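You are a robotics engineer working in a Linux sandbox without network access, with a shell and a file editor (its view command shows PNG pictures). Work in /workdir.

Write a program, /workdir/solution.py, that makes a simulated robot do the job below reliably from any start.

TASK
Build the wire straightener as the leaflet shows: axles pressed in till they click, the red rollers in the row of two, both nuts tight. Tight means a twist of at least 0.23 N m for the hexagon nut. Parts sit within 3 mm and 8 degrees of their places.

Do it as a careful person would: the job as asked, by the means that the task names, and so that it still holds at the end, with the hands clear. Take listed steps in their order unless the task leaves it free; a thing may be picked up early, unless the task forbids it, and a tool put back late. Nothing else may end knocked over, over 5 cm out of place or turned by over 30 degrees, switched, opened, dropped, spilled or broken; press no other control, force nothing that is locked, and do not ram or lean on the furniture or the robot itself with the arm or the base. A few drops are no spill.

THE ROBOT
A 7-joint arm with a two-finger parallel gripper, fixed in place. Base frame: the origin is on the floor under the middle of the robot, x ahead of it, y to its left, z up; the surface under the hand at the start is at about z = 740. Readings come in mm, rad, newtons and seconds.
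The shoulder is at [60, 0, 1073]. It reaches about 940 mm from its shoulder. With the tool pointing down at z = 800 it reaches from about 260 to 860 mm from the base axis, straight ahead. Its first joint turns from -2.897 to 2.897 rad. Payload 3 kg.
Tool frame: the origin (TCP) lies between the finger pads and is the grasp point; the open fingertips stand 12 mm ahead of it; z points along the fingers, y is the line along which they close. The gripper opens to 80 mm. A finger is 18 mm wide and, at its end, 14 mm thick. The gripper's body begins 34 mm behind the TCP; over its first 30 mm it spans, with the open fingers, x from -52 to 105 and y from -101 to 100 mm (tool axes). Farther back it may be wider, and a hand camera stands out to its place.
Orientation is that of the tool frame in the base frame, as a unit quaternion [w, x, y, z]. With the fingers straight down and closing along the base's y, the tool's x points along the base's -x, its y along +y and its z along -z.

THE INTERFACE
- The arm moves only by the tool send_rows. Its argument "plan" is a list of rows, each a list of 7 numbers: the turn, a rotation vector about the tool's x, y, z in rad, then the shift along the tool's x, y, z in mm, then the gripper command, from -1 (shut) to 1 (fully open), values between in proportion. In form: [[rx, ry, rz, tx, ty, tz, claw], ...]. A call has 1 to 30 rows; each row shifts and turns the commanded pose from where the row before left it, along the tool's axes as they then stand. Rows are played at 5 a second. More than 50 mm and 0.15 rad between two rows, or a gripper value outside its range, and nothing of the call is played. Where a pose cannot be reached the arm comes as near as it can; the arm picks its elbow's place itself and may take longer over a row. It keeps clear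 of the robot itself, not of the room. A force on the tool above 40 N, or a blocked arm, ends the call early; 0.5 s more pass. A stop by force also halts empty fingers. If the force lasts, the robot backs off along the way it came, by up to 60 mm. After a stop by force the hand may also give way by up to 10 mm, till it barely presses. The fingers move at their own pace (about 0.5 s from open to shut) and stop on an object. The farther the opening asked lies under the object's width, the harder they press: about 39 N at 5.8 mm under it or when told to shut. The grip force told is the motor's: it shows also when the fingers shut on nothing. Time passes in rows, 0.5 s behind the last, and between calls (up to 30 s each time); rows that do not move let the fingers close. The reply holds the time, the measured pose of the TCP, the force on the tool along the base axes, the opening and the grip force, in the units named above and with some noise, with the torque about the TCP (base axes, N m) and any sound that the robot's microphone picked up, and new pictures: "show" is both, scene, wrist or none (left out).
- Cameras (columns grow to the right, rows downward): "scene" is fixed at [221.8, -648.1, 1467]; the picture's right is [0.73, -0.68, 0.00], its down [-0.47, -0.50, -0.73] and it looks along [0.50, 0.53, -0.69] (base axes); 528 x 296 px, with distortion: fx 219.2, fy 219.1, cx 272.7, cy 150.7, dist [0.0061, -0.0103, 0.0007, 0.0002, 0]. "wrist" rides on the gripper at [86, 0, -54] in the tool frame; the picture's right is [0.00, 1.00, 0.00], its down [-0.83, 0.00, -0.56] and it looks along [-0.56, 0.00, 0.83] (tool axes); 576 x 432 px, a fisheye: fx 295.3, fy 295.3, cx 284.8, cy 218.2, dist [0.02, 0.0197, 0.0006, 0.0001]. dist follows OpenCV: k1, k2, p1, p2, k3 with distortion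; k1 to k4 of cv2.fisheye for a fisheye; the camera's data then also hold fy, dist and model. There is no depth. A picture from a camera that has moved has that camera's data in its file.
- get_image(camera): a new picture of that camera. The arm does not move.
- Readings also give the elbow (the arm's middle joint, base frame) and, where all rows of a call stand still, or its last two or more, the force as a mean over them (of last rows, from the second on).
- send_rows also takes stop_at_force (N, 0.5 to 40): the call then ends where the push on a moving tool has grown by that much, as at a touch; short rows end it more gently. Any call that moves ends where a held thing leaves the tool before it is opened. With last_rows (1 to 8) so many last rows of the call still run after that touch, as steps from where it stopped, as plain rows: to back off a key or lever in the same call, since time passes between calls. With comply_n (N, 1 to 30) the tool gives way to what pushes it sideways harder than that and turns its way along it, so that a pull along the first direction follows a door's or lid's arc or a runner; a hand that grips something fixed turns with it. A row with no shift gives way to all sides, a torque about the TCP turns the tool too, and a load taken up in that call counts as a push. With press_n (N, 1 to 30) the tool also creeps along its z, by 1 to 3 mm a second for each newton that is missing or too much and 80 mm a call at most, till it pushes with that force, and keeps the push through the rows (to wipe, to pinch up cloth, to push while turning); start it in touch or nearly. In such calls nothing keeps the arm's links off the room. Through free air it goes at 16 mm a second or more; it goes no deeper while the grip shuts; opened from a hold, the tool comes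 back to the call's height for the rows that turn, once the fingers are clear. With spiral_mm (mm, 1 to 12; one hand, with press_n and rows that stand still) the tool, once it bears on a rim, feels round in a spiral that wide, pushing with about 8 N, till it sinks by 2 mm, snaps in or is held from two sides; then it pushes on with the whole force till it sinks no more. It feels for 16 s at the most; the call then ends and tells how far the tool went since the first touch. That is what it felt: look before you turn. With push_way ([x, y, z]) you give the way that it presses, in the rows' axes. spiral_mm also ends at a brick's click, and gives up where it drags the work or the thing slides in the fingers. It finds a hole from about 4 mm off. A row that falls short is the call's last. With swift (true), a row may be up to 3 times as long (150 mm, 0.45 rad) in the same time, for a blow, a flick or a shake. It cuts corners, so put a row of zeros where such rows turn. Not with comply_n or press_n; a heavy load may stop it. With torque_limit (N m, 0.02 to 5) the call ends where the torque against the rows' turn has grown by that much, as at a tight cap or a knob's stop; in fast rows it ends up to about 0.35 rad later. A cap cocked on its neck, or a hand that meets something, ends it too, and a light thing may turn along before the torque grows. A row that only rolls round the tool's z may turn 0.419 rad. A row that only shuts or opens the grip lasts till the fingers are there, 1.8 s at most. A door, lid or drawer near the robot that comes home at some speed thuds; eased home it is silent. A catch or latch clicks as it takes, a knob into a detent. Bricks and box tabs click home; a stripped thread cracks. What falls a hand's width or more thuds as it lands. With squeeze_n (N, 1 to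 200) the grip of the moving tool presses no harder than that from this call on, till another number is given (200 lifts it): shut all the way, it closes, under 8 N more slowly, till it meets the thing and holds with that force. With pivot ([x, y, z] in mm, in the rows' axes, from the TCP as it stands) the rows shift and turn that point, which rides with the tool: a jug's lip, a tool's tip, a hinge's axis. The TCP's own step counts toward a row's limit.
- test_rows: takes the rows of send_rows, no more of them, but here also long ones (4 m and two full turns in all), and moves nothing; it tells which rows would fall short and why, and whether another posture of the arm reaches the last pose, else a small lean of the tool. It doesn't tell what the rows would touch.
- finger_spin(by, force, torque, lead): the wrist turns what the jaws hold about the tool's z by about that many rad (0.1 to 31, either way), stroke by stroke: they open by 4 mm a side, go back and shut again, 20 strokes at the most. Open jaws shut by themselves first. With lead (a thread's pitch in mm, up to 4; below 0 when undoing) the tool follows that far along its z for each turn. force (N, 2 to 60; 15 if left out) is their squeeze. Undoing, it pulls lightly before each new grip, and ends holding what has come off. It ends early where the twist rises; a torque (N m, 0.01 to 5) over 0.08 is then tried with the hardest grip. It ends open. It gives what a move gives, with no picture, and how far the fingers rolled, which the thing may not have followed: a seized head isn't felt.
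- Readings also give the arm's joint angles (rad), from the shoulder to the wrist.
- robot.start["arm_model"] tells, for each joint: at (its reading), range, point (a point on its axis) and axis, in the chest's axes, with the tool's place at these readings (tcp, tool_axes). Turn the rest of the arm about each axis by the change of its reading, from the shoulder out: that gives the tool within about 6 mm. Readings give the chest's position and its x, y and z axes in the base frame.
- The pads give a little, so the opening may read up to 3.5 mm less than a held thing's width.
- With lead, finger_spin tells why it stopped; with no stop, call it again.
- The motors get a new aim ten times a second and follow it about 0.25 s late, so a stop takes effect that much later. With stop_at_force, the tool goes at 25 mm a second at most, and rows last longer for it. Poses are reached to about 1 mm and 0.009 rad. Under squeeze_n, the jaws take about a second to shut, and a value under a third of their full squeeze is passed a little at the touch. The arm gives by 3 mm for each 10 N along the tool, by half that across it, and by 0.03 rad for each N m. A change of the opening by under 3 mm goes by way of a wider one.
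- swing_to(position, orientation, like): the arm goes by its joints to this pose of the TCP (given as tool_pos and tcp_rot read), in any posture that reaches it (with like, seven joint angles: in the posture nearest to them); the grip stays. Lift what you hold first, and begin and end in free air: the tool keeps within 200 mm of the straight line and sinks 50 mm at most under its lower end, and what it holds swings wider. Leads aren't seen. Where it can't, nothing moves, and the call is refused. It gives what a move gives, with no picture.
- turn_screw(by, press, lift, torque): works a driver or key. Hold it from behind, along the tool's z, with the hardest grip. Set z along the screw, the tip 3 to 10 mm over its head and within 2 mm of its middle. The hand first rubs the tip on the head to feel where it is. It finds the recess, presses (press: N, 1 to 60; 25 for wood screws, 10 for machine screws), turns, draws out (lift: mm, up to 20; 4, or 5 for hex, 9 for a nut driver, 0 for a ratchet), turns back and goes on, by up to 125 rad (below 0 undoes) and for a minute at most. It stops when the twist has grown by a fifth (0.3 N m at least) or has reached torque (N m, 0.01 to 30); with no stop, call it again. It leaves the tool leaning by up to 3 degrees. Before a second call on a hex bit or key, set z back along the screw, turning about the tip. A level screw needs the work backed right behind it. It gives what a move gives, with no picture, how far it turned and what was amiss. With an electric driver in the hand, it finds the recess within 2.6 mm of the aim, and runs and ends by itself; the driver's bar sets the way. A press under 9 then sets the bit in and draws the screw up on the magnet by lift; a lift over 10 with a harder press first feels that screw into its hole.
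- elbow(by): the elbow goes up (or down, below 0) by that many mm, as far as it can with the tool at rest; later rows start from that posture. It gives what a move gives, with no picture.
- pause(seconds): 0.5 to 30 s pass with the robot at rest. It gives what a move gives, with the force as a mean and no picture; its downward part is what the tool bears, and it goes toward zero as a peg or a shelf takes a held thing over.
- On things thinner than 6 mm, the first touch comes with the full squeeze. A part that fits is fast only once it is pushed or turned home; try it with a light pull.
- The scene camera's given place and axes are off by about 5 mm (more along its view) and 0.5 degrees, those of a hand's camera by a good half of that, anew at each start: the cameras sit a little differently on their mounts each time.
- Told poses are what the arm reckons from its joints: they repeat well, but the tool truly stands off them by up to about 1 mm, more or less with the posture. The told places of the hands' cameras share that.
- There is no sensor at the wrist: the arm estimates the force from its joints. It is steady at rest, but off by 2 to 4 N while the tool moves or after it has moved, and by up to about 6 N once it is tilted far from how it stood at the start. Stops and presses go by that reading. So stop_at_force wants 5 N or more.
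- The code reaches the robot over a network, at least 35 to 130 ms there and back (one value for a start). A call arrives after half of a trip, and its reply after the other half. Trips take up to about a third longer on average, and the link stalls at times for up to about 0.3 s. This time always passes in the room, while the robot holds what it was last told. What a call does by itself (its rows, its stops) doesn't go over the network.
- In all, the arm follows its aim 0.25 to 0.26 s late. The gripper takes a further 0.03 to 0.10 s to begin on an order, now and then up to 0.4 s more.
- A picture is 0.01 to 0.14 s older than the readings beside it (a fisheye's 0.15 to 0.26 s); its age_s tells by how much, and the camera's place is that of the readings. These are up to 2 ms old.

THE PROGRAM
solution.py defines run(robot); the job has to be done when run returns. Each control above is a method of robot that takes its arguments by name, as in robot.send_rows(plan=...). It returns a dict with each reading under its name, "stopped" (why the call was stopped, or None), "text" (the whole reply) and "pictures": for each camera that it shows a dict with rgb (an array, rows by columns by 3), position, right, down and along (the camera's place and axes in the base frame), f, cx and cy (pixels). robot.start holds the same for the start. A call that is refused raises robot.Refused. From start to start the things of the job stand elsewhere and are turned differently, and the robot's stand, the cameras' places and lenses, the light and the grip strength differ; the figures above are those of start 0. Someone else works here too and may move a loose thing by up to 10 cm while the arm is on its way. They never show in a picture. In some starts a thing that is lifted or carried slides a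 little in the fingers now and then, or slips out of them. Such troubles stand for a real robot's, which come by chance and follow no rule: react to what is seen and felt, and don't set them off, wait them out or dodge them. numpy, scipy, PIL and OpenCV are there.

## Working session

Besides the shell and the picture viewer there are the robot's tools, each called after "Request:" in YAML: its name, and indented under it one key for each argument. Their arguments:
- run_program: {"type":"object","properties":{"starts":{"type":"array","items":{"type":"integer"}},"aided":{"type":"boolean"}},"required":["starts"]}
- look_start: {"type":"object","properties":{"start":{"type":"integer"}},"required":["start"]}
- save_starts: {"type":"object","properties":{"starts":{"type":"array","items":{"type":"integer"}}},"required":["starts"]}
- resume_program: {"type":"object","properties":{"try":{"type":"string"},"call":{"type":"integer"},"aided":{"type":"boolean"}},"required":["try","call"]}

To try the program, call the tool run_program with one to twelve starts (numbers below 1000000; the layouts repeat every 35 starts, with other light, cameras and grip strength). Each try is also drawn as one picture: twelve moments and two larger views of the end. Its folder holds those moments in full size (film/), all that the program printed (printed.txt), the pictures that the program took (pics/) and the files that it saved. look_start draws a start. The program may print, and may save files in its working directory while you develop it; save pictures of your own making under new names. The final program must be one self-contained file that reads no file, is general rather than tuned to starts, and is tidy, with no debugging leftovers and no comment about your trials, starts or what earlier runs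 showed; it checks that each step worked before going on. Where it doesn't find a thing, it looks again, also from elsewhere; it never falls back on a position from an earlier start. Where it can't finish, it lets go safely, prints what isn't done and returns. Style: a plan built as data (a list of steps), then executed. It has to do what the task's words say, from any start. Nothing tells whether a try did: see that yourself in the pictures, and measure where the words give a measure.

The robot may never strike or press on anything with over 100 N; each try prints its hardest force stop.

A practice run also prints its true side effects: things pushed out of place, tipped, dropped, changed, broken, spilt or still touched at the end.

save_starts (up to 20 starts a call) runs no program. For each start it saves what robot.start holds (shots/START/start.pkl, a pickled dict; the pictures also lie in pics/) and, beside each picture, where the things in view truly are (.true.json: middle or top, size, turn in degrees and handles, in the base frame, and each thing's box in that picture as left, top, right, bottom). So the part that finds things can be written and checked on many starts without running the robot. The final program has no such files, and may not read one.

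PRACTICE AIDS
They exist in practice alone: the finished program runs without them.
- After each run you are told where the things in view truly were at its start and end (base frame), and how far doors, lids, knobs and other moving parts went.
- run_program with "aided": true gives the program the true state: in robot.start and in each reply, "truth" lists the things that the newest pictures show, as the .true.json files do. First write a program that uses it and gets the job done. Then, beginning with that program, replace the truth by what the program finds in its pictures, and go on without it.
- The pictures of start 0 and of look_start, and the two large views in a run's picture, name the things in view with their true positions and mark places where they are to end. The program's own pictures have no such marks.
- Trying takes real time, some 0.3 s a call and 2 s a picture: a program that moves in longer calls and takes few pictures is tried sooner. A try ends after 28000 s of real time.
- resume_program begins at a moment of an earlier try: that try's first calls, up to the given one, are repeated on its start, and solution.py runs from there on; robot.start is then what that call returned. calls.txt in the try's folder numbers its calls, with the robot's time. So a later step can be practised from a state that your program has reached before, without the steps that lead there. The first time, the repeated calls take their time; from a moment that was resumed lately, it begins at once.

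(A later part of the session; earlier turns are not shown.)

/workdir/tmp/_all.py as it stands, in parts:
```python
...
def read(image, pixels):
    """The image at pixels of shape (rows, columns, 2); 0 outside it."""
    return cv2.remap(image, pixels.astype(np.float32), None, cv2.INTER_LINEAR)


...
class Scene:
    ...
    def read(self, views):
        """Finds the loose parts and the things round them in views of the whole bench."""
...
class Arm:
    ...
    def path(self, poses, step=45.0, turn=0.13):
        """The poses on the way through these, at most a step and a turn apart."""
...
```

```bash
cd /workdir && cat src/50_arm.py src/60_build.py dev/hook.py dev/off.py tmp/lg.py
```

```text
class Arm:
    """Moves the tool along arcs round the base and keeps track of the commanded pose."""

    def __init__(self, robot):
        self.robot = robot
        self.mount = np.zeros(6)
        self.claw = 1.0
        self.yaw = 0.0
        self.adopt(robot.start)

    def _read(self, reply):
        self.reply = reply
        w, x, y, z = reply["tcp_rot"]
        self.p = np.array(reply["tool_pos"], float)
        self.R = Rotation.from_quat([x, y, z, w]).as_matrix()
        self.yaw += wrap(azimuth(self.R[:, 1]) - np.pi / 2 - self.yaw)
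        self.opening = reply["opening"]

    def adopt(self, reply):
        """Takes the measured pose for the commanded one."""
        self._read(reply)
        self.aim = Pose(self.p, self.yaw, float(np.arctan2(self.R[2, 0], -self.R[2, 2])))
        self._aim_R = self.R

    def path(self, poses, step=45.0, turn=0.13):
        """The poses on the way through these, at most a step and a turn apart."""
        def polar(pose):
            return np.array([np.hypot(*pose.p[:2]), azimuth(pose.p), pose.p[2], pose.yaw, pose.lean])

        way = []
        for start, end in zip([self.aim, *poses], poses):
            a, b = polar(start), polar(end)
            d = b - a
            length = np.linalg.norm([d[0], d[1] * max(a[0], b[0]), d[2]])
            count = int(max(length / step, np.hypot(d[3], d[4]) / turn)) + 1
            way += [Pose(heading(az) * r + z * UP, yaw, lean)
                    for r, az, z, yaw, lean in np.linspace(a, b, count + 1)[1:]]
        return way

    def _rows(self, way):
        rows, p, R = [], self.aim.p, self._aim_R
        for pose in way:
            spin = Rotation.from_matrix(R.T @ pose.R).as_rotvec()
            rows.append([*spin.tolist(), *(R.T @ (pose.p - p)).tolist(), self.claw])
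            p, R = pose.p, pose.R
        return rows

    def reaches(self, *poses):
        return "would fall short" not in self.robot.test_rows(plan=self._rows(self.path(poses, 120, 0.3)))

    def move(self, *poses, step=45.0, turn=0.13, **options):
        """Goes through the poses; True if no stop came in between."""
        way = self.path(poses, step, turn)
        while way:
            part, way = way[:30], way[30:]
            reply = self.robot.send_rows(plan=self._rows(part), **options)
            self.yaw = part[-1].yaw
            self._read(reply)
            if reply["stopped"] or np.linalg.norm(self.p - part[-1].p) > 3:
                self.yaw = min(part, key=self._gap).yaw
                self.adopt(reply)
            else:
                self.aim = part[-1].shifted(0.25 * (self.p - part[-1].p))
                self._aim_R = self.aim.R
            if reply["stopped"]:
                return False
        return True

    def _gap(self, pose):
        return np.linalg.norm(pose.p - self.p) + 100 * np.linalg.norm(pose.R - self.R)

    def _rest(self, rows=1, **options):
        return self.robot.send_rows(plan=[[0.0] * 6 + [self.claw]] * rows, **options)

    def grip(self, opening):
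        self.claw = float(np.clip(opening / 40 - 1, -1, 1))
        self._read(self._rest())

    def press(self, force, **options):
        self.adopt(self._rest(6, press_n=force, **options))

    def look(self):
        self._read(self._rest(show="wrist"))
        return View(self.reply["pictures"]["wrist"], self.p, self.R, self.opening, self.mount)
HOVER, CARRY, HIGH = 900.0, 975.0, 1045.0


class Setback(Exception):
    """A step went wrong, but may work at another try."""


def eye(az, radius, lean):
    """The pose that puts the camera high over the bench at that bearing and distance."""
    pose = Pose(heading(az) * radius + 1130 * UP, az, lean)
    pose = pose.shifted(-pose.R @ [86, 0, -54])
    return pose.shifted(-heading(az) * max(apart(pose.p - 210 * pose.R[:, 2], SHOULDER) - 715, 0))


class Builder:
    def __init__(self, robot):
        self.robot = robot
        self.arm = Arm(robot)
        self.scene = Scene()
        self.hold = None

    def go(self, *poses, **options):
        if not self.arm.move(*poses, **options):
            raise Setback(self.arm.reply["stopped"])

    def rise(self, z):
        if self.arm.p[2] < z - 2:
            self.go(self.arm.aim.at(z), step=30)

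    def travel(self, pose):
        """Over the parts to the pose, drawing the hand in where something tall is in the way."""
        z = max(CARRY if self.hold else 930.0, min(pose.p[2], self.arm.p[2]))
        self.rise(z)
        start = self.arm.aim
        way = [pose.at(max(z, pose.p[2]))]
        tall = self.scene.fixtures[self.scene.fixtures[:, 2] > STUD_TOP]
        if min(clearance(on, 80, tall) for on in self.arm.path(way)) < 30:
            radius = min(np.hypot(*start.p[:2]), np.hypot(*pose.p[:2]), 520)
            way[:0] = [end._replace(p=heading(azimuth(end.p)) * radius + end.p[2] * UP)
                       for end in (start, way[0])]
        self.go(*way, pose)

    def look(self, pose):
        self.travel(pose)
        return self.arm.look()

    def choose(self, rated):
        """The best of the rated poses that the arm can reach from above."""
        for _, pose in rated[:40]:
            if self.arm.reaches(pose.at(max(CARRY, pose.p[2])), pose):
                return pose
        return None

    def spot_bed(self):
        """The bed's rough place, seen from the present pose or else from others."""
        self.rise(HIGH)
        bearings = sorted(np.arange(-1.5, 1.6, 0.75), key=lambda az: abs(az - azimuth(self.arm.p)))
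        for az in bearings:
            view = self.look(eye(az, 540, 0.45))
            ground = Map([view], heading(az) * 540, 330, 4.0)
            bed, score = ground.slab("blue", BED_TOP, BED_SIZE)
            if score > (0.45 if self.scene.done else 0.7):
                return bed
        raise Setback("the bed is not to be seen")

    def prepare(self):
        """Finds the bed, and corrects the camera's mount on it."""
        bed = self.spot_bed()
        az, over = azimuth(bed), at_height(bed, 950)
        self.travel(Pose(at_height(bed, HIGH), az))
        poses = [Pose(over, az), Pose(over, az + 1.5), Pose(over + heading(az) * 50, az, 0.5),
                 Pose(over - heading(az) * 90 - 20 * UP, az, -0.2), Pose(over, az - 1.5)]
        values, support = calibrate([self.look(pose) for pose in poses], bed)
        if support < 0.65:
            raise Setback("the views of the bed disagree")
        self.scene.bed, self.arm.mount = Frame(*values[:3]), values[3:]
        self.survey()

    def survey(self):
        az = azimuth(self.scene.bed)
        self.rise(HIGH)
        self.arm.grip(80)
        poses = [eye(az + by, 440, 0.5) for by in (0, -0.4, -0.8)]
        poses += [eye(az + by, 660, 0.3) for by in (-0.7, -0.35, 0, 0.35, 0.7)]
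        poses += [eye(az + by, 440, 0.5) for by in (0.8, 0.4)]
        self.scene.read([self.look(pose) for pose in poses])

    def check_bed(self, view):
        """Follows the bed; True if the view shows it where it was."""
        holes = HOLES[len(self.scene.done) + (self.hold is not None):]
        values, support = fit([view], lambda values, _: bed_outline(Frame(*values), holes),
                              self.scene.bed, [2, 2, 0.02], (5, 3, 2))
        if support > 0.35:
            self.scene.bed = Frame(*values)
        return support > 0.35

    def plan_grasp(self, parts):
        """The part that is easiest to take, and the pose for it."""
        options = []
        for part in parts:
            cloud = near(self.scene.cloud([other for other in self.scene.loose if other is not part]), part.place)
            rated = ranked(grasps(part), 2 * part.kind.radius + 18, cloud)
            options.append((rated[0][0] if rated else np.inf, part, rated))
        for _, part, rated in sorted(options, key=lambda option: option[0]):
            pose = self.choose(rated)
            if pose:
                return part, pose
        raise Setback("no part of that kind is within reach")

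    def inspect(self, part, grasp):
        """Looks at the part from two sides, and notes exactly where it stands."""
        above = grasp.at(max(HOVER, part.top + 80))
        aside = above.shifted(30 * UP + heading(azimuth(above.p) + np.pi / 2) * 50 * np.sign(azimuth(self.arm.p) - azimuth(above.p) + 1e-6))
        views = [self.look(aside)]
        self.go(above)
        views.append(self.arm.look())
        guess = part.place
        if part.kind is not PLATE:
            ground = Map(views, guess, 40, 1.0)
            peaks = ground.peaks(ground.likeness(part.kind, part.foot), 16, 0.3)
            peaks = [place for place, _ in peaks if apart(place, guess) < 14]
            if not peaks:
                raise Setback(f"the {part.kind.name} is no longer where it was")
            guess = peaks[0]
        place, support = fit_part(views, part.kind, guess, part.foot)
        if support < 0.4:
            raise Setback(f"the {part.kind.name} does not look as it should")
        part.place = place

    def pick(self, parts):
        part, grasp = self.plan_grasp(parts)
        kind = part.kind
        self.inspect(part, grasp)
        part, grasp = self.plan_grasp([part])
        self.arm.grip(2 * kind.radius + 18)
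        self.go(grasp.at(max(self.arm.p[2], HOVER)))
        self.go(grasp.at(max(grasp.p[2], part.top + 12) + 15), step=20)
        self.go(grasp, step=10, stop_at_force=9)
        self.arm.grip(0)
        if abs(self.arm.opening - 2 * kind.radius + 0.5) > 2.2:
            self.arm.grip(2 * kind.radius + 18)
            raise Setback(f"the fingers did not close on the {kind.name}")
        foot = (at_height(part.place, part.foot) - self.arm.p) @ grasp.R * [1, 0, 1]
        self.hold = Hold(kind, foot, grasp.lean, wrap(grasp.yaw - part.place.yaw))
        self.scene.loose.remove(part)
        self.arm.look()
        self.rise(CARRY)

    def let_go(self):
        self.arm.grip(2 * self.hold.kind.radius + 12)
        self.hold = None

    def park(self):
        """Stands the held part on a free spot where it is easy to take from straight above."""
        hold, scene = self.hold, self.scene
        cloud = scene.cloud(scene.loose, PLAN)
        gaps = cKDTree(cloud[:, :2]).query(scene.room)[0]
        reach = np.linalg.norm(scene.room - SHOULDER[:2], axis=1)
        worth = np.minimum(gaps, 120) - 0.03 * np.linalg.norm(scene.room - self.arm.p[:2], axis=1)
        worth -= np.maximum(np.abs(reach - 550) - 150, 0)
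        for spot in scene.room[np.argsort(-worth)[:400:20]]:
            poses = [hold.pose(spot, TABLE, yaw) for yaw in yaws_round(spot)]
            pose = self.choose(ranked(poses, 2 * hold.kind.radius + 12, near(cloud, spot)))
            if pose:
                break
        else:
            raise Setback("there is no room to put the part down")
        self.look(pose.at(CARRY))
        self.go(pose.shifted(12 * UP), step=25)
        self.arm.move(pose.shifted(-2 * UP), step=4, stop_at_force=6)
        part = Part(hold.kind, Frame(*spot, pose.yaw - hold.yaw), TABLE)
        self.let_go()
        scene.loose.append(part)
        self.rise(HOVER)
        return part

    def seat_pose(self, step):
        hold, target = self.hold, self.scene.fitted(step)
        if hold.kind is PLATE:
            yaws = yaws_round(target.place, target.place.yaw + hold.yaw, 2 * np.pi)
        else:
            yaws = yaws_round(target.place)
        poses = [hold.pose(target.place, target.foot, yaw) for yaw in yaws]
        cloud = near(self.scene.cloud(self.scene.loose), target.place)
        cloud = cloud[np.linalg.norm(cloud[:, :2] - target.place[:2], axis=1) > (hold.kind is not PLATE) * 13]
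        pose = self.choose(ranked(poses, 2 * hold.kind.radius + 12, cloud, least=0.5))
        if pose is None:
            raise Setback(f"the hand cannot bring the {hold.kind.name} to its seat")
        return pose

    def mount(self, step):
        kind, arm = step.kind, self.arm
        seat = self.seat_pose(step)
        mouth = {AXLE: BED_TOP, LINER: 846, RED: 846, SILVER: 846}.get(kind, STUD_TOP)
        hover = seat.shifted((STUD_TOP + 15 - kind.seat) * UP)
        if kind is PLATE:
            self.look(hover.at(CARRY).shifted(-heading(azimuth(seat.p)) * 120))
            self.look(hover)
        elif not self.check_bed(self.look(hover)):
            raise Setback("the bed is no longer where it was")
        target = self.scene.fitted(step)
        seat = self.hold.pose(target.place, target.foot, seat.yaw)
        self.go(seat.shifted((STUD_TOP + 12 - kind.seat) * UP))
        self.go(seat.shifted((mouth + 4 - kind.seat) * UP), step=20)
        end = seat.shifted((11.5 if kind is NUT else -2.5) * UP)
        arm.move(end, step=5, stop_at_force=8)
        if arm.p[2] > end.p[2] + 5.5:
            arm.press(8, spiral_mm=5)
            arm.move(end._replace(p=at_height(arm.p, end.p[2])), step=5, stop_at_force=8)
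        if kind is NUT:
            self.screw_down(seat)
        else:
            arm.press(22 if kind is AXLE else 10)
            if arm.p[2] > seat.p[2] + 2.5:
                raise Setback(f"the {kind.name} did not go home")
        arm.look()
        self.let_go()
        self.scene.done.append(step)
        self.rise(930)
        arm.look()

    def screw_down(self, seat):
        arm = self.arm
        for _ in range(5):
            z = arm.p[2]
            arm.adopt(self.robot.finger_spin(by=31, lead=1.5, torque=0.35, force=15))
            arm.claw = arm.opening / 40 - 1
            if "twist" in arm.reply["text"].split("joint")[0]:
                break
            self.go(arm.aim.at(max(seat.p[2], z - float(arm.reply["fingers rolled"]) / (2 * np.pi) * 1.5)))
        self.go(arm.aim.at(seat.p[2]))
        arm.grip(0)
        arm.move(arm.aim._replace(yaw=arm.yaw - 0.6), turn=0.02, torque_limit=0.45)

    def carry_out(self, step):
        self.pick([part for part in self.scene.loose if part.kind is step.kind])
        if self.hold.lean:
            self.pick([self.park()])
        self.mount(step)

    def recover(self):
        if self.hold and self.arm.opening < 3:
            self.hold = None
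        self.rise(CARRY)
        if self.hold:
            self.park()
        self.survey()


def run(robot):
    builder = Builder(robot)
    builder.prepare()
    for step in PLAN:
        for _ in range(3):
            try:
                builder.carry_out(step)
                break
            except Setback as setback:
                print(f"{step.kind.name}: {setback}")
                builder.recover()
        else:
            print("not done")
            return
    builder.rise(HIGH)


# ---- dev hook
import sys as _sys, pickle as _pk, time as _time
_L = open('log.txt', 'w'); _LOOKS = []; _N = [0]
def _log(*a):
    print(*a, file=_L, flush=True)
def _f(x):
    if isinstance(x, Pose): return f'Pose({np.round(x.p,1).tolist()},{x.yaw:.2f},{x.lean:.2f})'
    if isinstance(x, Frame): return f'({x.x:.1f},{x.y:.1f},{np.degrees(x.yaw):.1f})'
    if isinstance(x, Part): return f'{x.kind.name}@{_f(x.place)}'
    if isinstance(x, Kind): return x.name
    if isinstance(x, View): return f'V{getattr(x,"n",0)}'
    if isinstance(x, Hold): return f'Hold({x.kind.name},{_f(x.foot)},{x.lean:.3f},{x.yaw:.3f})'
    if isinstance(x, (list, tuple)): return '[' + ' '.join(map(_f, x[:22])) + ']'
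    if isinstance(x, np.ndarray): return str(np.round(x, 2).tolist()) if x.size < 12 else 'arr'
    if isinstance(x, float): return f'{x:.2f}'
    if callable(x) or isinstance(x, (Builder, Scene, Map, Arm)): return ''
    return str(x)[:60]
class _Spy:
    def __init__(s, r): s._r = r; s.start = r.start; s.Refused = r.Refused
    def __getattr__(s, name):
        def call(**k):
            _N[0] += 1
            r = getattr(s._r, name)(**k)
            who = []; f = _sys._getframe(1)
            while f and len(who) < 3:
                if f.f_code.co_name not in ('w', 'move', '_rest', 'go'): who.append(f.f_code.co_name)
                f = f.f_back
            s.who = '<'.join(who)
            if name == 'test_rows':
                if 'would fall short' in r: _log(f'  #{_N[0]} test', r['text'][:110])
                return r
            t = [l for l in r['text'].split('\n') if not l.startswith(('joint', 'elbow', 'chest', 'tcp_rot', 'stops so', 'time_s', 'tool_pos', 'wrist_force', 'moment', 'opening', 'finger_force', 'picture', 'mean force'))]
            o = {a: b for a, b in k.items() if a not in ('plan', 'show')}
            _log(f'  #{_N[0]} t{r.get("time_s")} {s.who} n{len(k.get("plan",[]))} {o or ""} p{_f(np.array(r["tool_pos"]))} F{_f(np.array(r["wrist_force"]))} Mz{r["moment"][2]} o{r["opening"]}', ' ; '.join(t)[:260])
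            return r
        return call
def _spy(owner, name, after=None):
    get = (lambda: owner[name]) if isinstance(owner, dict) else (lambda: getattr(owner, name))
    old = get()
    def w(*a, **k):
        r = old(*a, **k)
        _log(name, _f(a), '->', _f(r), after(*a) if after else '')
        return r
    if isinstance(owner, dict): owner[name] = w
    else: setattr(owner, name, w)
_old_look = Arm.look
def _look(self, *a):
    v = _old_look(self, *a); v.n = _N[0]
    b = _B[0]
    _LOOKS.append(dict(n=v.n, who=self.robot.who, p=v.tool_p, R=v.tool_R, opening=v.opening, mount=self.mount, bed=b.scene.bed and tuple(b.scene.bed), done=len(b.scene.done),
                       hold=b.hold and dict(vars(b.hold), kind=b.hold.kind.name), loose=[(q.kind.name, *q.place, q.foot) for q in b.scene.loose]))
    _pk.dump(_LOOKS, open('looks.pkl', 'wb'))
    return v
Arm.look = _look
_B = [None]
_old_init = Builder.__init__
def _init(self, robot): _B[0] = self; _old_init(self, _Spy(robot))
Builder.__init__ = _init
for _n in ('fit_part', 'calibrate', 'fit_held', 'fit_lying', 'fit_seat'):
    if _n in globals(): _spy(globals(), _n)
for _n in ('plan_grasp', 'seat_pose', 'spot_bed', 'park', 'carry_out'):
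    if hasattr(Builder, _n): _spy(Builder, _n)
_spy(Builder, 'pick', lambda s, *a: _f(s.hold))
_spy(Builder, 'check_bed', lambda s, *a: _f(s.scene.bed))
_spy(Scene, 'read', lambda s, *a: _f(s.loose) + _f(s.rack))
_spy(Map, 'peaks'); _spy(Map, 'match')
_old_sb = Setback.__init__
def _sb(self, *a): _log('SETBACK', *a); _old_sb(self, *a)
Setback.__init__ = _sb
import glob, json, sys, os, time, pickle
import numpy as np, cv2
_src=''.join(open(f).read()+'\n\n' for f in sorted(glob.glob('/workdir/src/*.py')))
open('/workdir/tmp/_all.py','w').write(_src)
exec(compile(_src,'/workdir/tmp/_all.py','exec'),globals())
np.set_printoptions(precision=2,suppress=True,linewidth=160)
CAM_R=np.array([[0,1,0],[-.829,0,-.559],[-.559,0,.829]]).T
def load(f,mount=np.zeros(6),opening=80):
    d=json.load(open(f[:-4]+'.json')); d['rgb']=cv2.imread(f)[...,::-1].copy()
    R=np.array([d['right'],d['down'],d['along']]).T@CAM_R.T
    v=View(d,np.array(d['position'])-R@[86,0,-54],R,opening,mount); v.name=f
    return v
def views_of(run,mount=np.zeros(6)):
    return [load(f,mount) for f in sorted(glob.glob(f'/workdir/runs/{run}/pics/*_wrist.png'))]
def truth(s):
    s%=35;T={}
    for c in ('scene','wrist'):
        for t in json.load(open(f'/workdir/shots/{s}/pics/000_{c}.true.json'))['things']: T[(t['name'],*t['centre'])]=t
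    return list(T.values())
def save(name,ims,cols=2,scale=1):
    ims=[np.clip(i,0,255).astype(np.uint8) for i in ims]
    ims=[np.dstack([i]*3) if i.ndim==2 else i for i in ims]
    h=max(i.shape[0] for i in ims);w=max(i.shape[1] for i in ims)
    ims=[cv2.copyMakeBorder(i,0,h-i.shape[0]+2,0,w-i.shape[1]+2,0) for i in ims]
    while len(ims)%cols: ims.append(ims[0]*0)
    im=np.vstack([np.hstack(ims[i:i+cols]) for i in range(0,len(ims),cols)])
    if scale!=1: im=cv2.resize(im,None,fx=scale,fy=scale,interpolation=cv2.INTER_CUBIC if scale>1 else cv2.INTER_AREA)
    cv2.imwrite(name,im[...,::-1])
KINDS={k.name:k for k in (AXLE,LINER,SPACER,RED,SILVER,PLATE,NUT)}
def looks(run):
    return {d['n']:d for d in pickle.load(open(f'/workdir/runs/{run}/looks.pkl','rb'))}
def V(run,n,L={}):
    if run not in L: L[run]=looks(run)
    d=L[run][n]; f=f'/workdir/runs/{run}/pics/{n:03d}_wrist.png'
    j=json.load(open(f[:-4]+'.json')); j['rgb']=cv2.imread(f)[...,::-1].copy()
    m=d['mount'] if np.any(d['mount']) else list(L[run].values())[-1]['mount']
    v=View(j,d['p'],d['R'],d['opening'],m); v.d=d; v.n=n
    return v
def draw(view,outline=(),centre=None,half=60,sc=3,col=(0,255,0),label=None,gain=1.0):
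    """crop round a 3D point (or whole picture), with outline dots"""
    if centre is None: o=np.zeros(2); size=(576,432)
    else: o=np.round(view.project(np.array(centre,float)))-half; size=(2*half,2*half)
    A=np.array([[sc,0,(-o[0]+.5)*sc-.5],[0,sc,(-o[1]+.5)*sc-.5]])
    im=np.clip(cv2.warpAffine(view.rgb,A,(int(size[0]*sc),int(size[1]*sc)),flags=cv2.INTER_CUBIC)*gain,0,255).astype(np.uint8)
    for l,*_ in outline:
        for p in view.project(l): cv2.circle(im,tuple(np.round(A@[*p,1]).astype(int).tolist()),1 if sc>2 else 0,col,-1)
    cv2.putText(im,label or str(getattr(view,'n','')),(4,14),0,.5,(255,255,0))
    return im
import sys,re
# lg.py run from to [filter]
run=sys.argv[1];a=int(sys.argv[2]);b=int(sys.argv[3]);pat=sys.argv[4] if len(sys.argv)>4 else None
n=0
for l in open(f'/workdir/runs/{run}/log.txt'):
    m=re.match(r'\s+#(\d+)',l)
    if m: n=int(m[1])
    if not a<=n<=b: continue
    if pat:
        if not re.search(pat,l): continue
    elif re.search(r'survey|^peaks|^match|look<_look|travel<|rise<(?!.*stopped)',l): continue
    l=re.sub(r'<\w+<\w+','',l); l=l.replace("the commanded pose now lies on the row's line, as far along as the tool got",'').replace('; the commanded pose is now the measured one','').replace('stop_at_force','saf')
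    l=re.sub(r'plan_grasp .* -> ','plan_grasp ',l)
    print(l.strip()[:210])
```

```bash
cd /workdir && python3 - <<'P'
s=open('dev/off.py').read()
s=s.replace("""d=L[run][n]; f=f'/workdir/runs/{run}/pics/{n:03d}_wrist.png'""","""d=L[run][n]; f=sorted(glob.glob(f'/workdir/runs/{run}/pics/*_wrist.png'),key=lambda s:int(os.path.basename(s).split('_')[0]))[1+list(L[run]).index(n)]""")
open('dev/off.py','w').write(s)
P
cat tmp/t10.py; ls runs/015_start1 runs/015_start1/film; head -30 runs/015_start1/calls.txt; cat runs/015_start1/printed.txt; ls -la --time-style=full-iso runs/015_start1 runs/015_start2 runs/014_start0| head -60
```

```text
exec(open('/workdir/dev/off.py').read())
r='015_start1';ims=[]
for ns,xy in (((200,202),(199.2,522.1)),((328,330),(293,753.5)),((356,358),(293,753.5)),((253,255),(175.1,463.4))):
    for n in ns: ims.append(draw(V(r,n),part_outline(LINER,Frame(*xy,0),740),(*xy,800),50,4))
save('tmp/a.png',ims,4)
runs/015_start1:
calls.txt
film
film.png
log.txt
looks.pkl
pics
printed.txt
solution.py

runs/015_start1/film:
00_0s.png
01_40s.png
02_76s.png
03_99s.png
04_146s.png
05_204s.png
06_284s.png
07_393s.png
08_543s.png
09_641s.png
10_751s.png
11_865s.png
1 2.2 s send_rows
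2 3.0 s send_rows
3 4.8 s send_rows
4 6.2 s send_rows
5 7.0 s send_rows
6 10.3 s send_rows
7 11.1 s send_rows
8 14.5 s send_rows
9 15.3 s send_rows
10 17.3 s send_rows
11 18.1 s send_rows
12 21.4 s send_rows
13 22.1 s send_rows
14 24.4 s send_rows
15 25.2 s send_rows
16 28.6 s send_rows
17 29.4 s send_rows
18 31.3 s send_rows
19 32.1 s send_rows
20 34.0 s send_rows
21 34.8 s send_rows
22 36.9 s send_rows
23 37.7 s send_rows
24 39.9 s send_rows
25 40.6 s send_rows
26 42.7 s send_rows
27 43.5 s send_rows
28 45.6 s send_rows
29 46.4 s send_rows
30 48.6 s send_rows
axle: stopped in row 5: the held thing left the tool; the commanded pose is now the measured one
bronze liner: the bronze liner does not look as it should
bronze liner: the bronze liner does not look as it should
silver roller: stopped in row 6: the held thing left the tool; the commanded pose is now the measured one
silver roller: no part of that kind is within reach
silver roller: no part of that kind is within reach
silver roller: no part of that kind is within reach
not done
runs/014_start0:
total 1080
drwxr-xr-x  4 agent agent    4096 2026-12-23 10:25:56.702354821 +0000 .
drwxr-xr-x 21 agent agent    4096 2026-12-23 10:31:07.110369661 +0000 ..
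-rw-r--r--  1 agent agent    5593 1970-01-01 00:00:00.000000000 +0000 calls.txt
drwxr-xr-x  2 agent agent    4096 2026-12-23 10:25:56.590354816 +0000 film
-rw-r--r--  1 agent agent 1052985 1970-01-01 00:00:00.000000000 +0000 film.png
drwxr-xr-x  2 agent agent    4096 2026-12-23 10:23:00.610463387 +0000 pics
-rw-r--r--  1 agent agent     686 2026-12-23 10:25:49.383000077 +0000 printed.txt
-rw-r--r--  1 agent agent   19005 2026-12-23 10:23:00.064782744 +0000 solution.py

runs/015_start1:
total 1804
drwxr-xr-x  4 agent agent    4096 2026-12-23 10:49:28.660154168 +0000 .
drwxr-xr-x 21 agent agent    4096 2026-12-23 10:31:07.110369661 +0000 ..
-rw-r--r--  1 agent agent   13681 1970-01-01 00:00:00.000000000 +0000 calls.txt
drwxr-xr-x  2 agent agent    4096 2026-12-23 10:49:28.604154166 +0000 film
-rw-r--r--  1 agent agent 1546792 1970-01-01 00:00:00.000000000 +0000 film.png
-rw-r--r--  1 agent agent   77616 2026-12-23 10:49:05.276153050 +0000 log.txt
-rw-r--r--  1 agent agent  117520 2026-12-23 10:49:01.462947869 +0000 looks.pkl
drwxr-xr-x  2 agent agent   16384 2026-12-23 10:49:01.430845372 +0000 pics
-rw-r--r--  1 agent agent     484 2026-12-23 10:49:05.276153050 +0000 printed.txt
-rw-r--r--  1 agent agent   46038 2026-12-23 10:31:05.591032933 +0000 solution.py

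runs/015_start2:
total 1768
drwxr-xr-x  4 agent agent    4096 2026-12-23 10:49:03.932152986 +0000 .
drwxr-xr-x 21 agent agent    4096 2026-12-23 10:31:07.110369661 +0000 ..
-rw-r--r--  1 agent agent   13217 1970-01-01 00:00:00.000000000 +0000 calls.txt
drwxr-xr-x  2 agent agent    4096 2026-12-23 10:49:03.832152981 +0000 film
-rw-r--r--  1 agent agent 1525123 1970-01-01 00:00:00.000000000 +0000 film.png
-rw-r--r--  1 agent agent   74531 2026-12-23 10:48:36.956151696 +0000 log.txt
-rw-r--r--  1 agent agent   97442 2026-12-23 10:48:33.026712306 +0000 looks.pkl
drwxr-xr-x  2 agent agent   20480 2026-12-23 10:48:32.985597605 +0000 pics
-rw-r--r--  1 agent agent     258 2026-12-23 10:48:36.960151697 +0000 printed.txt
-rw-r--r--  1 agent agent   46038 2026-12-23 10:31:07.114369661 +0000 solution.py
```

```bash
cd /workdir && python3 tmp/lg.py 015_start1 0 260 | cut -c1-190 | head -150
```

```text
spot_bed [] -> (409.1,482.1,130.6)
calibrate [[V5 V7 V9 V11 V13] (409.1,482.1,130.6)] -> [[405.82, 479.75, 5.4, 1.34, -2.03, -3.8, 0.01, 0.0, -0.0] 0.95]
read [ [V17 V19 V21 V23 V25 V27 V29 V31 V33 V35]] -> None [top plate@(307.8,337.8,139.8) red roller@(716.8,230.8,0.0) red roller@(732.8,110.8,0.0) silver roller@(590.8,350.8,0.0) silver roll
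plan_grasp [axle@(202.8,762.8,0.0) Pose([202.8, 762.8, 835.0],1.83,0.00)]
#39 t63.8 inspect n2  p[203.6, 763.1, 924.9] F[2.1, -0.9, 0.3] Mz0.04 o80.0
fit_part [[V38 V40] axle (203.3,762.3,0.0) 744.00] -> [(202.9,762.7,0.0) 0.76]
plan_grasp [axle@(202.9,762.7,0.0) Pose([202.9, 762.7, 835.0],1.83,0.00)]
#42 t66.0 grip n1  p[203.0, 763.0, 924.3] F[2.3, 0.2, -0.8] Mz0.03 o29.6
#43 t66.8 pick n1  p[203.0, 763.0, 924.3] F[2.3, 0.0, -0.7] Mz0.05 o29.6
#44 t68.0 pick n3  p[202.8, 763.1, 871.9] F[1.0, -0.7, 1.3] Mz0.01 o29.6
#45 t70.0 pick n4 {'saf': 9} p[202.9, 762.9, 834.7] F[0.7, -0.3, 1.8] Mz-0.01 o29.6
#46 t71.0 grip n1  p[202.8, 762.9, 834.7] F[1.0, -0.1, 2.1] Mz0.05 o11.5
#48 t73.8 rise n5  p[203.0, 763.0, 976.5] F[1.2, -0.8, 0.4] Mz-0.04 o0.0 stopped in row 5: the held thing left the tool
SETBACK stopped in row 5: the held thing left the tool
read [ [V52 V54 V56 V58 V60 V62 V64 V66 V68 V70]] -> None [top plate@(307.8,337.8,139.8) red roller@(718.8,230.8,0.0) red roller@(732.8,110.8,0.0) silver roller@(590.8,350.8,0.0) silver roll
plan_grasp [axle@(230.8,732.8,0.0) Pose([230.8, 732.8, 835.0],1.83,0.00)]
#74 t115.2 inspect n2  p[230.5, 732.9, 924.4] F[-1.1, -0.3, -0.4] Mz0.01 o80.0
fit_part [[V73 V75] axle (231.3,732.3,0.0) 744.00] -> [(231.7,732.4,0.0) 0.79]
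plan_grasp [axle@(231.7,732.4,0.0) Pose([231.7, 732.4, 835.0],1.83,0.00)]
#77 t117.3 grip n1  p[230.7, 732.8, 924.3] F[-0.1, -0.2, -0.7] Mz0.2 o30.0
#78 t118.1 pick n1  p[231.8, 733.0, 924.2] F[0.1, -0.5, -0.5] Mz0.19 o30.0
#79 t119.3 pick n3  p[232.5, 733.0, 871.8] F[1.2, -0.6, -0.3] Mz0.03 o30.0
#80 t121.3 pick n4 {'saf': 9} p[231.8, 732.8, 834.8] F[0.7, -0.3, -0.4] Mz0.18 o30.0
#81 t122.3 grip n1  p[231.9, 732.9, 835.1] F[0.2, -0.3, 0.0] Mz0.06 o11.5
pick [ [axle@(290.8,672.8,0.0) axle@(231.7,732.4,0.0) axle@(260.8,702.8,0.0) axle@(172.8,790.8,0.0) axle@(200.8,762.8,0.0)]] -> None Hold(axle,[0.41, 0.0, 91.1],0.000,1.833)
seat_pose [ [axle [-80.0, 29.0]]] -> Pose([377.9, 560.1, 837.1],0.26,0.00)
check_bed [ V86] -> True (406.0,480.0,309.4)
#87 t130.1 mount n1  p[377.4, 560.1, 962.7] F[0.8, -0.6, 0.2] Mz0.07 o0.0
#88 t131.8 mount n6  p[379.7, 564.2, 870.1] F[-0.4, -1.6, 30.1] Mz0.05 o0.0
#89 t133.0 mount n8 {'saf': 8} p[381.2, 565.6, 867.3] F[-0.5, -2.4, 1.8] Mz-0.03 o0.0 stopped in row 3: the force on the tool passed its limit at 44 N (the readings are from after the stop)
#90 t145.6 press n6 {'press_n': 8, 'spiral_mm': 5} p[381.5, 567.3, 789.5] F[0.8, -0.3, 0.4] Mz0.13 o0.0
#91 t148.2 mount n10 {'saf': 8} p[381.4, 566.4, 834.0] F[0.7, -1.0, -0.3] Mz0.11 o0.0
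#92 t150.0 press n6 {'press_n': 22} p[381.4, 566.8, 804.1] F[-0.2, 0.2, 2.6] Mz0.17 o0.0
#94 t151.8 grip n1  p[381.3, 566.8, 804.4] F[-0.5, 0.2, 2.3] Mz0.05 o23.9
carry_out [ [axle [-80.0, 29.0]]] -> None
plan_grasp [axle@(200.8,762.8,0.0) Pose([200.8, 762.8, 835.0],1.83,0.00)]
#100 t159.9 inspect n2  p[200.6, 762.7, 925.5] F[0.9, -0.3, 2.3] Mz-0.07 o23.9
fit_part [[V99 V101] axle (202.3,762.3,0.0) 744.00] -> [(203.1,762.8,0.0) 0.79]
plan_grasp [axle@(203.1,762.8,0.0) Pose([203.1, 762.8, 835.0],1.83,0.00)]
#103 t161.8 grip n1  p[200.4, 762.9, 924.6] F[0.9, -1.2, 1.1] Mz-0.04 o30.0
#104 t162.6 pick n1  p[202.6, 762.9, 925.0] F[0.1, -0.4, 1.2] Mz0.09 o30.0
#105 t163.8 pick n3  p[202.6, 762.7, 871.7] F[0.3, -0.6, -0.2] Mz0.07 o30.0
#106 t165.9 pick n4 {'saf': 9} p[202.3, 762.5, 835.4] F[-0.1, -0.5, 0.8] Mz0.07 o30.0
#107 t166.9 grip n1  p[202.2, 762.5, 835.4] F[0.1, -0.6, 0.9] Mz0.02 o11.5
pick [ [axle@(290.8,672.8,0.0) axle@(260.8,702.8,0.0) axle@(172.8,790.8,0.0) axle@(203.1,762.8,0.0)]] -> None Hold(axle,[-0.02, -0.0, 91.4],0.000,1.833)
seat_pose [ [axle [0.0, 29.0]]] -> Pose([428.4, 498.4, 837.4],1.05,0.00)
check_bed [ V112] -> True (405.8,480.1,309.4)
#113 t173.7 mount n1  p[429.1, 498.8, 962.7] F[1.4, -1.3, 1.4] Mz0.05 o11.5
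#114 t175.5 mount n6  p[428.7, 499.6, 852.7] F[1.7, -0.4, 0.0] Mz-0.1 o11.5
#115 t176.6 mount n4 {'saf': 8} p[428.4, 499.2, 848.7] F[1.3, -1.3, -0.2] Mz0.12 o11.5 stopped in row 3: the force on the tool changed by as much as was asked;
#116 t179.3 press n6 {'press_n': 8, 'spiral_mm': 5} p[427.2, 497.2, 836.3] F[-3.7, -6.0, 1.6] Mz0.01 o11.5 the tool went since the first touch: [-1.3, -1.8, -11.8] ; heard: snap ; stopped in
#117 t180.1 mount n1 {'saf': 8} p[427.2, 497.2, 836.3] F[-1.9, -3.9, 3.7] Mz-0.03 o11.5
#118 t181.9 press n6 {'press_n': 22} p[427.3, 497.3, 836.2] F[-4.8, -8.8, 21.3] Mz0.06 o11.5
#120 t184.1 grip n1  p[427.6, 497.9, 835.2] F[0.9, -0.9, 0.3] Mz0.02 o23.5
carry_out [ [axle [0.0, 29.0]]] -> None
plan_grasp [axle@(260.8,702.8,0.0) Pose([260.8, 702.8, 835.0],1.83,0.00)]
#127 t191.7 inspect n2  p[261.4, 703.5, 924.0] F[0.5, -1.3, -0.2] Mz0.04 o23.5
fit_part [[V126 V128] axle (261.3,702.3,0.0) 744.00] -> [(261.8,702.6,0.0) 0.67]
plan_grasp [axle@(261.8,702.6,0.0) Pose([261.8, 702.6, 835.0],1.83,0.00)]
#130 t193.8 grip n1  p[261.5, 703.6, 923.8] F[0.5, -0.5, 0.2] Mz-0.02 o29.4
#131 t194.6 pick n1  p[262.6, 702.4, 923.9] F[0.3, -0.6, 0.3] Mz0.02 o29.4
#132 t195.8 pick n3  p[261.9, 703.3, 871.5] F[2.4, -1.1, 1.7] Mz0.01 o29.4
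#133 t197.8 pick n4 {'saf': 9} p[262.2, 703.7, 834.9] F[1.2, -0.4, 0.5] Mz0.04 o29.4
#134 t198.8 grip n1  p[262.2, 702.8, 835.0] F[1.2, -2.1, 1.2] Mz-0.1 o11.5
pick [ [axle@(290.8,672.8,0.0) axle@(261.8,702.6,0.0) axle@(172.8,790.8,0.0)]] -> None Hold(axle,[0.11, 0.0, 91.0],0.000,1.833)
seat_pose [ [axle [80.0, 29.0]]] -> Pose([479.0, 436.9, 837.0],1.05,0.00)
check_bed [ V139] -> True (406.2,479.7,309.4)
#140 t205.8 mount n1  p[478.9, 436.2, 962.5] F[0.2, -0.4, 0.4] Mz-0.08 o0.0
#141 t207.6 mount n6  p[478.1, 436.2, 853.3] F[0.6, -1.7, 0.7] Mz0.23 o0.0
#142 t209.0 mount n4 {'saf': 8} p[478.8, 436.0, 835.2] F[0.7, -1.2, 0.6] Mz0.0 o0.0
#143 t210.8 press n6 {'press_n': 22} p[478.5, 435.9, 803.7] F[0.6, 0.2, 0.3] Mz0.12 o0.0
#145 t212.6 grip n1  p[478.3, 435.8, 803.6] F[0.3, 0.3, 0.0] Mz0.17 o23.9
carry_out [ [axle [80.0, 29.0]]] -> None
plan_grasp [axle@(290.8,672.8,0.0) Pose([290.8, 672.8, 835.0],1.31,0.00)]
#151 t219.7 inspect n2  p[292.0, 672.6, 924.4] F[1.7, -0.9, 0.1] Mz0.14 o23.9
fit_part [[V150 V152] axle (290.3,672.3,0.0) 744.00] -> [(291.0,673.1,0.0) 0.79]
plan_grasp [axle@(291.0,673.1,0.0) Pose([291.0, 673.1, 835.0],1.31,0.00)]
#154 t221.8 grip n1  p[291.2, 672.5, 924.3] F[1.0, -0.5, 0.1] Mz0.09 o30.0
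#155 t222.6 pick n1  p[291.2, 672.5, 924.3] F[0.8, -0.3, -0.2] Mz0.14 o30.0
#156 t223.8 pick n3  p[290.5, 673.1, 871.7] F[2.0, -2.1, 1.1] Mz0.09 o30.0
#157 t225.8 pick n4 {'saf': 9} p[290.9, 673.1, 835.5] F[1.0, 0.1, 0.4] Mz0.18 o30.0
#158 t226.8 grip n1  p[291.0, 673.1, 835.6] F[1.1, -0.4, 0.5] Mz0.19 o11.5
pick [ [axle@(291.0,673.1,0.0) axle@(172.8,790.8,0.0)]] -> None Hold(axle,[-0.01, 0.0, 91.6],0.000,1.309)
seat_pose [ [axle [-40.0, -29.0]]] -> Pose([358.4, 492.2, 837.6],1.05,0.00)
check_bed [ V163] -> True (405.6,479.6,309.5)
#164 t232.8 mount n1  p[357.4, 491.7, 963.7] F[1.1, -1.9, 0.3] Mz0.04 o11.5
#165 t234.6 mount n6  p[357.7, 492.2, 853.6] F[0.3, -0.4, -0.7] Mz0.07 o11.5
#166 t236.1 mount n4 {'saf': 8} p[357.3, 491.9, 837.4] F[-0.7, -3.2, 4.7] Mz0.16 o11.5
#167 t237.8 press n6 {'press_n': 22} p[357.2, 492.3, 836.6] F[-4.8, -11.1, 20.1] Mz0.17 o11.5 heard: snap
#169 t240.5 grip n1  p[357.0, 491.8, 836.5] F[0.8, -2.0, 1.4] Mz0.27 o23.5
carry_out [ [axle [-40.0, -29.0]]] -> None
plan_grasp [axle@(172.8,790.8,0.0) Pose([172.8, 790.8, 835.0],1.31,0.00)]
#176 t248.1 inspect n2  p[173.6, 791.3, 923.7] F[1.8, -2.6, 0.1] Mz-0.05 o23.5
fit_part [[V175 V177] axle (172.3,792.3,0.0) 744.00] -> [(173.1,792.3,0.0) 0.71]
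plan_grasp [axle@(173.1,792.3,0.0) Pose([173.1, 792.3, 835.0],1.31,0.00)]
#179 t250.0 grip n1  p[173.3, 791.3, 923.4] F[1.3, -2.1, -0.3] Mz0.03 o29.4
#180 t250.8 pick n1  p[173.2, 792.8, 922.7] F[0.6, -3.0, -0.6] Mz-0.06 o29.4
#181 t252.2 pick n3  p[174.0, 792.6, 871.4] F[1.0, 0.1, 0.5] Mz0.12 o29.4
#182 t254.2 pick n4 {'saf': 9} p[173.3, 792.2, 835.0] F[1.3, -1.7, 0.6] Mz-0.01 o29.4
#183 t255.6 grip n1  p[173.2, 792.2, 835.0] F[0.8, -1.6, 0.5] Mz-0.01 o11.5
pick [ [axle@(173.1,792.3,0.0)]] -> None Hold(axle,[-0.1, 0.0, 91.0],0.000,1.309)
seat_pose [ [axle [40.0, -29.0]]] -> Pose([408.6, 430.3, 837.0],0.52,0.00)
check_bed [ V188] -> True (406.0,479.9,309.4)
#189 t263.2 mount n1  p[408.6, 431.4, 963.8] F[0.6, -0.6, 0.5] Mz0.15 o11.5
#190 t265.0 mount n6  p[408.8, 431.2, 852.6] F[1.5, -1.6, 1.8] Mz0.03 o11.5
#191 t266.8 mount n4 {'saf': 8} p[407.5, 430.1, 836.1] F[-2.9, -5.1, 1.9] Mz0.16 o11.5 heard: snap ; stopped in row 4: the force on the tool changed by as much as was asked;
#192 t268.6 press n6 {'press_n': 22} p[407.6, 430.2, 836.0] F[-8.1, -11.6, 22.0] Mz0.16 o11.5
#194 t271.7 grip n1  p[407.5, 430.1, 836.0] F[0.7, -2.0, 2.2] Mz0.15 o23.5
carry_out [ [axle [40.0, -29.0]]] -> None
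plan_grasp [bronze liner@(198.8,522.8,0.0) Pose([198.8, 522.8, 809.0],1.31,0.00)]
#201 t279.1 inspect n2  p[197.8, 522.3, 900.3] F[2.0, -2.4, 0.0] Mz0.09 o23.5
fit_part [[V200 V202] bronze liner (199.3,518.3,0.0) 740.00] -> [(199.0,519.9,0.0) 0.28]
SETBACK the bronze liner does not look as it should
read [ [V207 V209 V211 V213 V215 V217 V219 V221 V223 V225]] -> None [top plate@(308.0,337.9,139.8) red roller@(717.0,230.9,0.0) red roller@(731.0,110.9,0.0) silver roller@(591.0,350.9,0.0) s
plan_grasp [bronze liner@(199.0,522.9,0.0) Pose([199.0, 522.9, 809.0],1.31,0.00)]
#229 t319.8 inspect n2  p[198.3, 522.3, 900.2] F[-0.3, -0.3, 2.2] Mz-0.08 o79.8
fit_part [[V228 V230] bronze liner (197.5,519.4,0.0) 740.00] -> [(199.2,522.1,-0.0) 0.92]
plan_grasp [bronze liner@(199.2,522.1,-0.0) Pose([199.2, 522.1, 809.0],1.31,0.00)]
#232 t321.9 grip n1  p[198.2, 522.4, 900.4] F[-0.3, -0.5, 1.9] Mz-0.08 o37.8
#233 t322.7 pick n1  p[199.2, 521.4, 900.4] F[-0.1, -0.7, 1.6] Mz0.05 o37.8
#234 t323.9 pick n3  p[199.1, 521.9, 843.5] F[0.0, -0.7, 2.1] Mz0.1 o37.8
#235 t325.8 pick n4 {'saf': 9} p[198.9, 522.2, 808.4] F[0.6, -1.1, 1.2] Mz0.16 o37.8
#236 t327.2 grip n1  p[198.9, 522.2, 808.6] F[0.7, -0.8, 1.5] Mz0.05 o20.8
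pick [ [bronze liner@(293.0,754.9,0.0) bronze liner@(199.2,522.1,-0.0) bronze liner@(111.0,558.9,0.0) bronze liner@(109.0,676.9,0.0) bronze liner@(175.0,462.9,0.0)]] -> None Hold(bronze line
seat_pose [ [bronze liner [-80.0, 29.0]]] -> Pose([377.6, 560.1, 826.6],0.26,0.00)
check_bed [ V241] -> True (405.9,479.8,309.3)
#242 t334.2 mount n1  p[377.3, 560.3, 939.8] F[-0.8, -1.7, -0.1] Mz0.03 o20.8
#243 t335.2 mount n2  p[377.6, 560.9, 917.8] F[-0.7, -0.5, 0.3] Mz0.2 o20.8
#244 t339.8 mount n19 {'saf': 8} p[377.3, 560.3, 827.0] F[1.7, -1.2, 1.5] Mz0.09 o20.8 stopped in row 19: the force on the tool changed by as much as was asked;
#245 t341.7 press n6 {'press_n': 10} p[377.4, 560.6, 826.9] F[1.5, -3.3, 7.8] Mz0.02 o20.8
#247 t344.9 grip n1  p[377.3, 560.6, 826.9] F[1.0, -0.9, 0.4] Mz0.06 o31.7
carry_out [ [bronze liner [-80.0, 29.0]]] -> None
plan_grasp [bronze liner@(175.0,462.9,0.0) Pose([175.0, 462.9, 809.0],1.31,0.00)]
#254 t352.6 inspect n2  p[174.6, 463.0, 900.3] F[2.6, -0.4, 0.6] Mz0.03 o31.7
fit_part [[V253 V255] bronze liner (175.5,462.4,0.0) 740.00] -> [(175.1,463.4,0.0) 0.89]
plan_grasp [bronze liner@(175.1,463.4,0.0) Pose([175.1, 463.4, 809.0],1.31,0.00)]
#257 t354.7 grip n1  p[174.9, 462.8, 900.5] F[2.4, -0.3, 1.0] Mz-0.11 o37.8
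#258 t355.5 pick n1  p[174.9, 462.8, 900.5] F[2.4, -0.4, 0.9] Mz-0.11 o37.8
#259 t356.7 pick n3  p[175.4, 463.8, 844.0] F[1.8, -1.8, 0.0] Mz0.01 o37.8
#260 t358.6 pick n4 {'saf': 9} p[175.0, 464.0, 809.0] F[-0.2, -1.0, 0.3] Mz0.21 o37.8
```

```bash
cd /workdir && grep -n -B3 -A1 -E "thud|left the tool" runs/015_start1/log.txt | cut -c1-230 | head -60; grep -n "^read" runs/015_start1/log.txt | cut -c1-70; rm -f tmp/a.png; python3 tmp/t10.py && echo ok
```

```text
60-  #45 t70.0 pick<carry_out<run n4 {'stop_at_force': 9} p[202.9, 762.9, 834.7] F[0.7, -0.3, 1.8] Mz-0.01 o29.6 
61-  #46 t71.0 grip<pick<carry_out n1  p[202.8, 762.9, 834.7] F[1.0, -0.1, 2.1] Mz0.05 o11.5 
62-  #47 t71.8 look<_look<pick n1  p[202.8, 762.9, 834.7] F[0.8, -0.1, 2.2] Mz0.05 o11.5 
63:  #48 t73.8 rise<pick<carry_out n5  p[203.0, 763.0, 976.5] F[1.2, -0.8, 0.4] Mz-0.04 o0.0 stopped in row 5: the held thing left the tool; the commanded pose is now the measured one
64:SETBACK stopped in row 5: the held thing left the tool; the commanded pose is now the measured one
65-  #49 t75.0 rise<survey<recover n3  p[202.6, 762.3, 1044.2] F[-0.2, 0.0, 1.8] Mz0.02 o0.0 
--
111-  #83 t124.9 rise<pick<carry_out n5  p[231.5, 732.6, 975.3] F[-0.2, -0.3, -1.2] Mz0.1 o11.5 
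112-pick [ [axle@(290.8,672.8,0.0) axle@(231.7,732.4,0.0) axle@(260.8,702.8,0.0) axle@(172.8,790.8,0.0) axle@(200.8,762.8,0.0)]] -> None Hold(axle,[0.41, 0.0, 91.1],0.000,1.833)
113-seat_pose [ [axle [-80.0, 29.0]]] -> Pose([377.9, 560.1, 837.1],0.26,0.00) 
114:  #85 t128.4 travel<look<mount n14  p[377.7, 560.0, 966.0] F[1.1, -2.5, 1.1] Mz0.25 o0.0 heard: thud
115:  #86 t129.2 look<_look<look n1  p[377.7, 560.1, 965.9] F[1.6, -2.2, 0.4] Mz0.27 o0.0 stopped in row 1: the held thing left the tool; the commanded pose is now the measured one
116-check_bed [ V86] -> True (406.0,480.0,309.4)
--
174-  #136 t201.3 rise<pick<carry_out n5  p[261.9, 702.9, 974.2] F[0.7, -0.2, -0.2] Mz-0.01 o11.5 
175-pick [ [axle@(290.8,672.8,0.0) axle@(261.8,702.6,0.0) axle@(172.8,790.8,0.0)]] -> None Hold(axle,[0.11, 0.0, 91.0],0.000,1.833)
176-seat_pose [ [axle [80.0, 29.0]]] -> Pose([479.0, 436.9, 837.0],1.05,0.00) 
177:  #138 t204.0 travel<look<mount n10  p[477.6, 435.9, 965.7] F[0.1, -1.9, 0.7] Mz0.02 o0.0 heard: thud
178:  #139 t204.9 look<_look<look n1  p[477.5, 436.1, 965.9] F[-0.3, -1.6, 0.3] Mz-0.01 o0.0 stopped in row 1: the held thing left the tool; the commanded pose is now the measured one
179-check_bed [ V139] -> True (406.2,479.7,309.4)
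--
642-  #513 t694.1 pick<carry_out<run n4 {'stop_at_force': 9} p[632.2, 191.0, 805.6] F[1.1, -1.1, 1.2] Mz-0.05 o70.3 
643-  #514 t695.7 grip<pick<carry_out n1  p[632.1, 191.1, 805.5] F[1.2, -0.7, 1.1] Mz0.13 o51.9 
644-  #515 t696.5 look<_look<pick n1  p[632.1, 191.1, 805.5] F[1.1, -0.7, 1.4] Mz0.14 o51.9 
645:  #516 t698.5 rise<pick<carry_out n6  p[631.7, 191.0, 969.3] F[0.3, -1.5, 1.0] Mz-0.02 o0.0 stopped in row 6: the held thing left the tool; the commanded pose is now the measured one
646:SETBACK stopped in row 6: the held thing left the tool; the commanded pose is now the measured one
647-  #517 t699.3 rise<recover<run n1  p[631.7, 191.0, 974.8] F[0.4, -0.8, 0.0] Mz0.06 o0.0 
48:read [ [V17 V19 V21 V23 V25 V27 V29 V31 V33 V35]] -> None [top plat
96:read [ [V52 V54 V56 V58 V60 V62 V64 V66 V68 V70]] -> None [top plat
289:read [ [V207 V209 V211 V213 V215 V217 V219 V221 V223 V225]] -> Non
450:read [ [V335 V337 V339 V341 V343 V345 V347 V349 V351 V353]] -> Non
679:read [ [V521 V523 V525 V527 V529 V531 V533 V535 V537 V539]] -> Non
742:read [ [V568 V570 V572 V574 V576 V578 V580 V582 V584 V586]] -> Non
775:read [ [V590 V592 V594 V596 V598 V600 V602 V604 V606 V608]] -> Non
808:read [ [V612 V614 V616 V618 V620 V622 V624 V626 V628 V630]] -> Non
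ok
```

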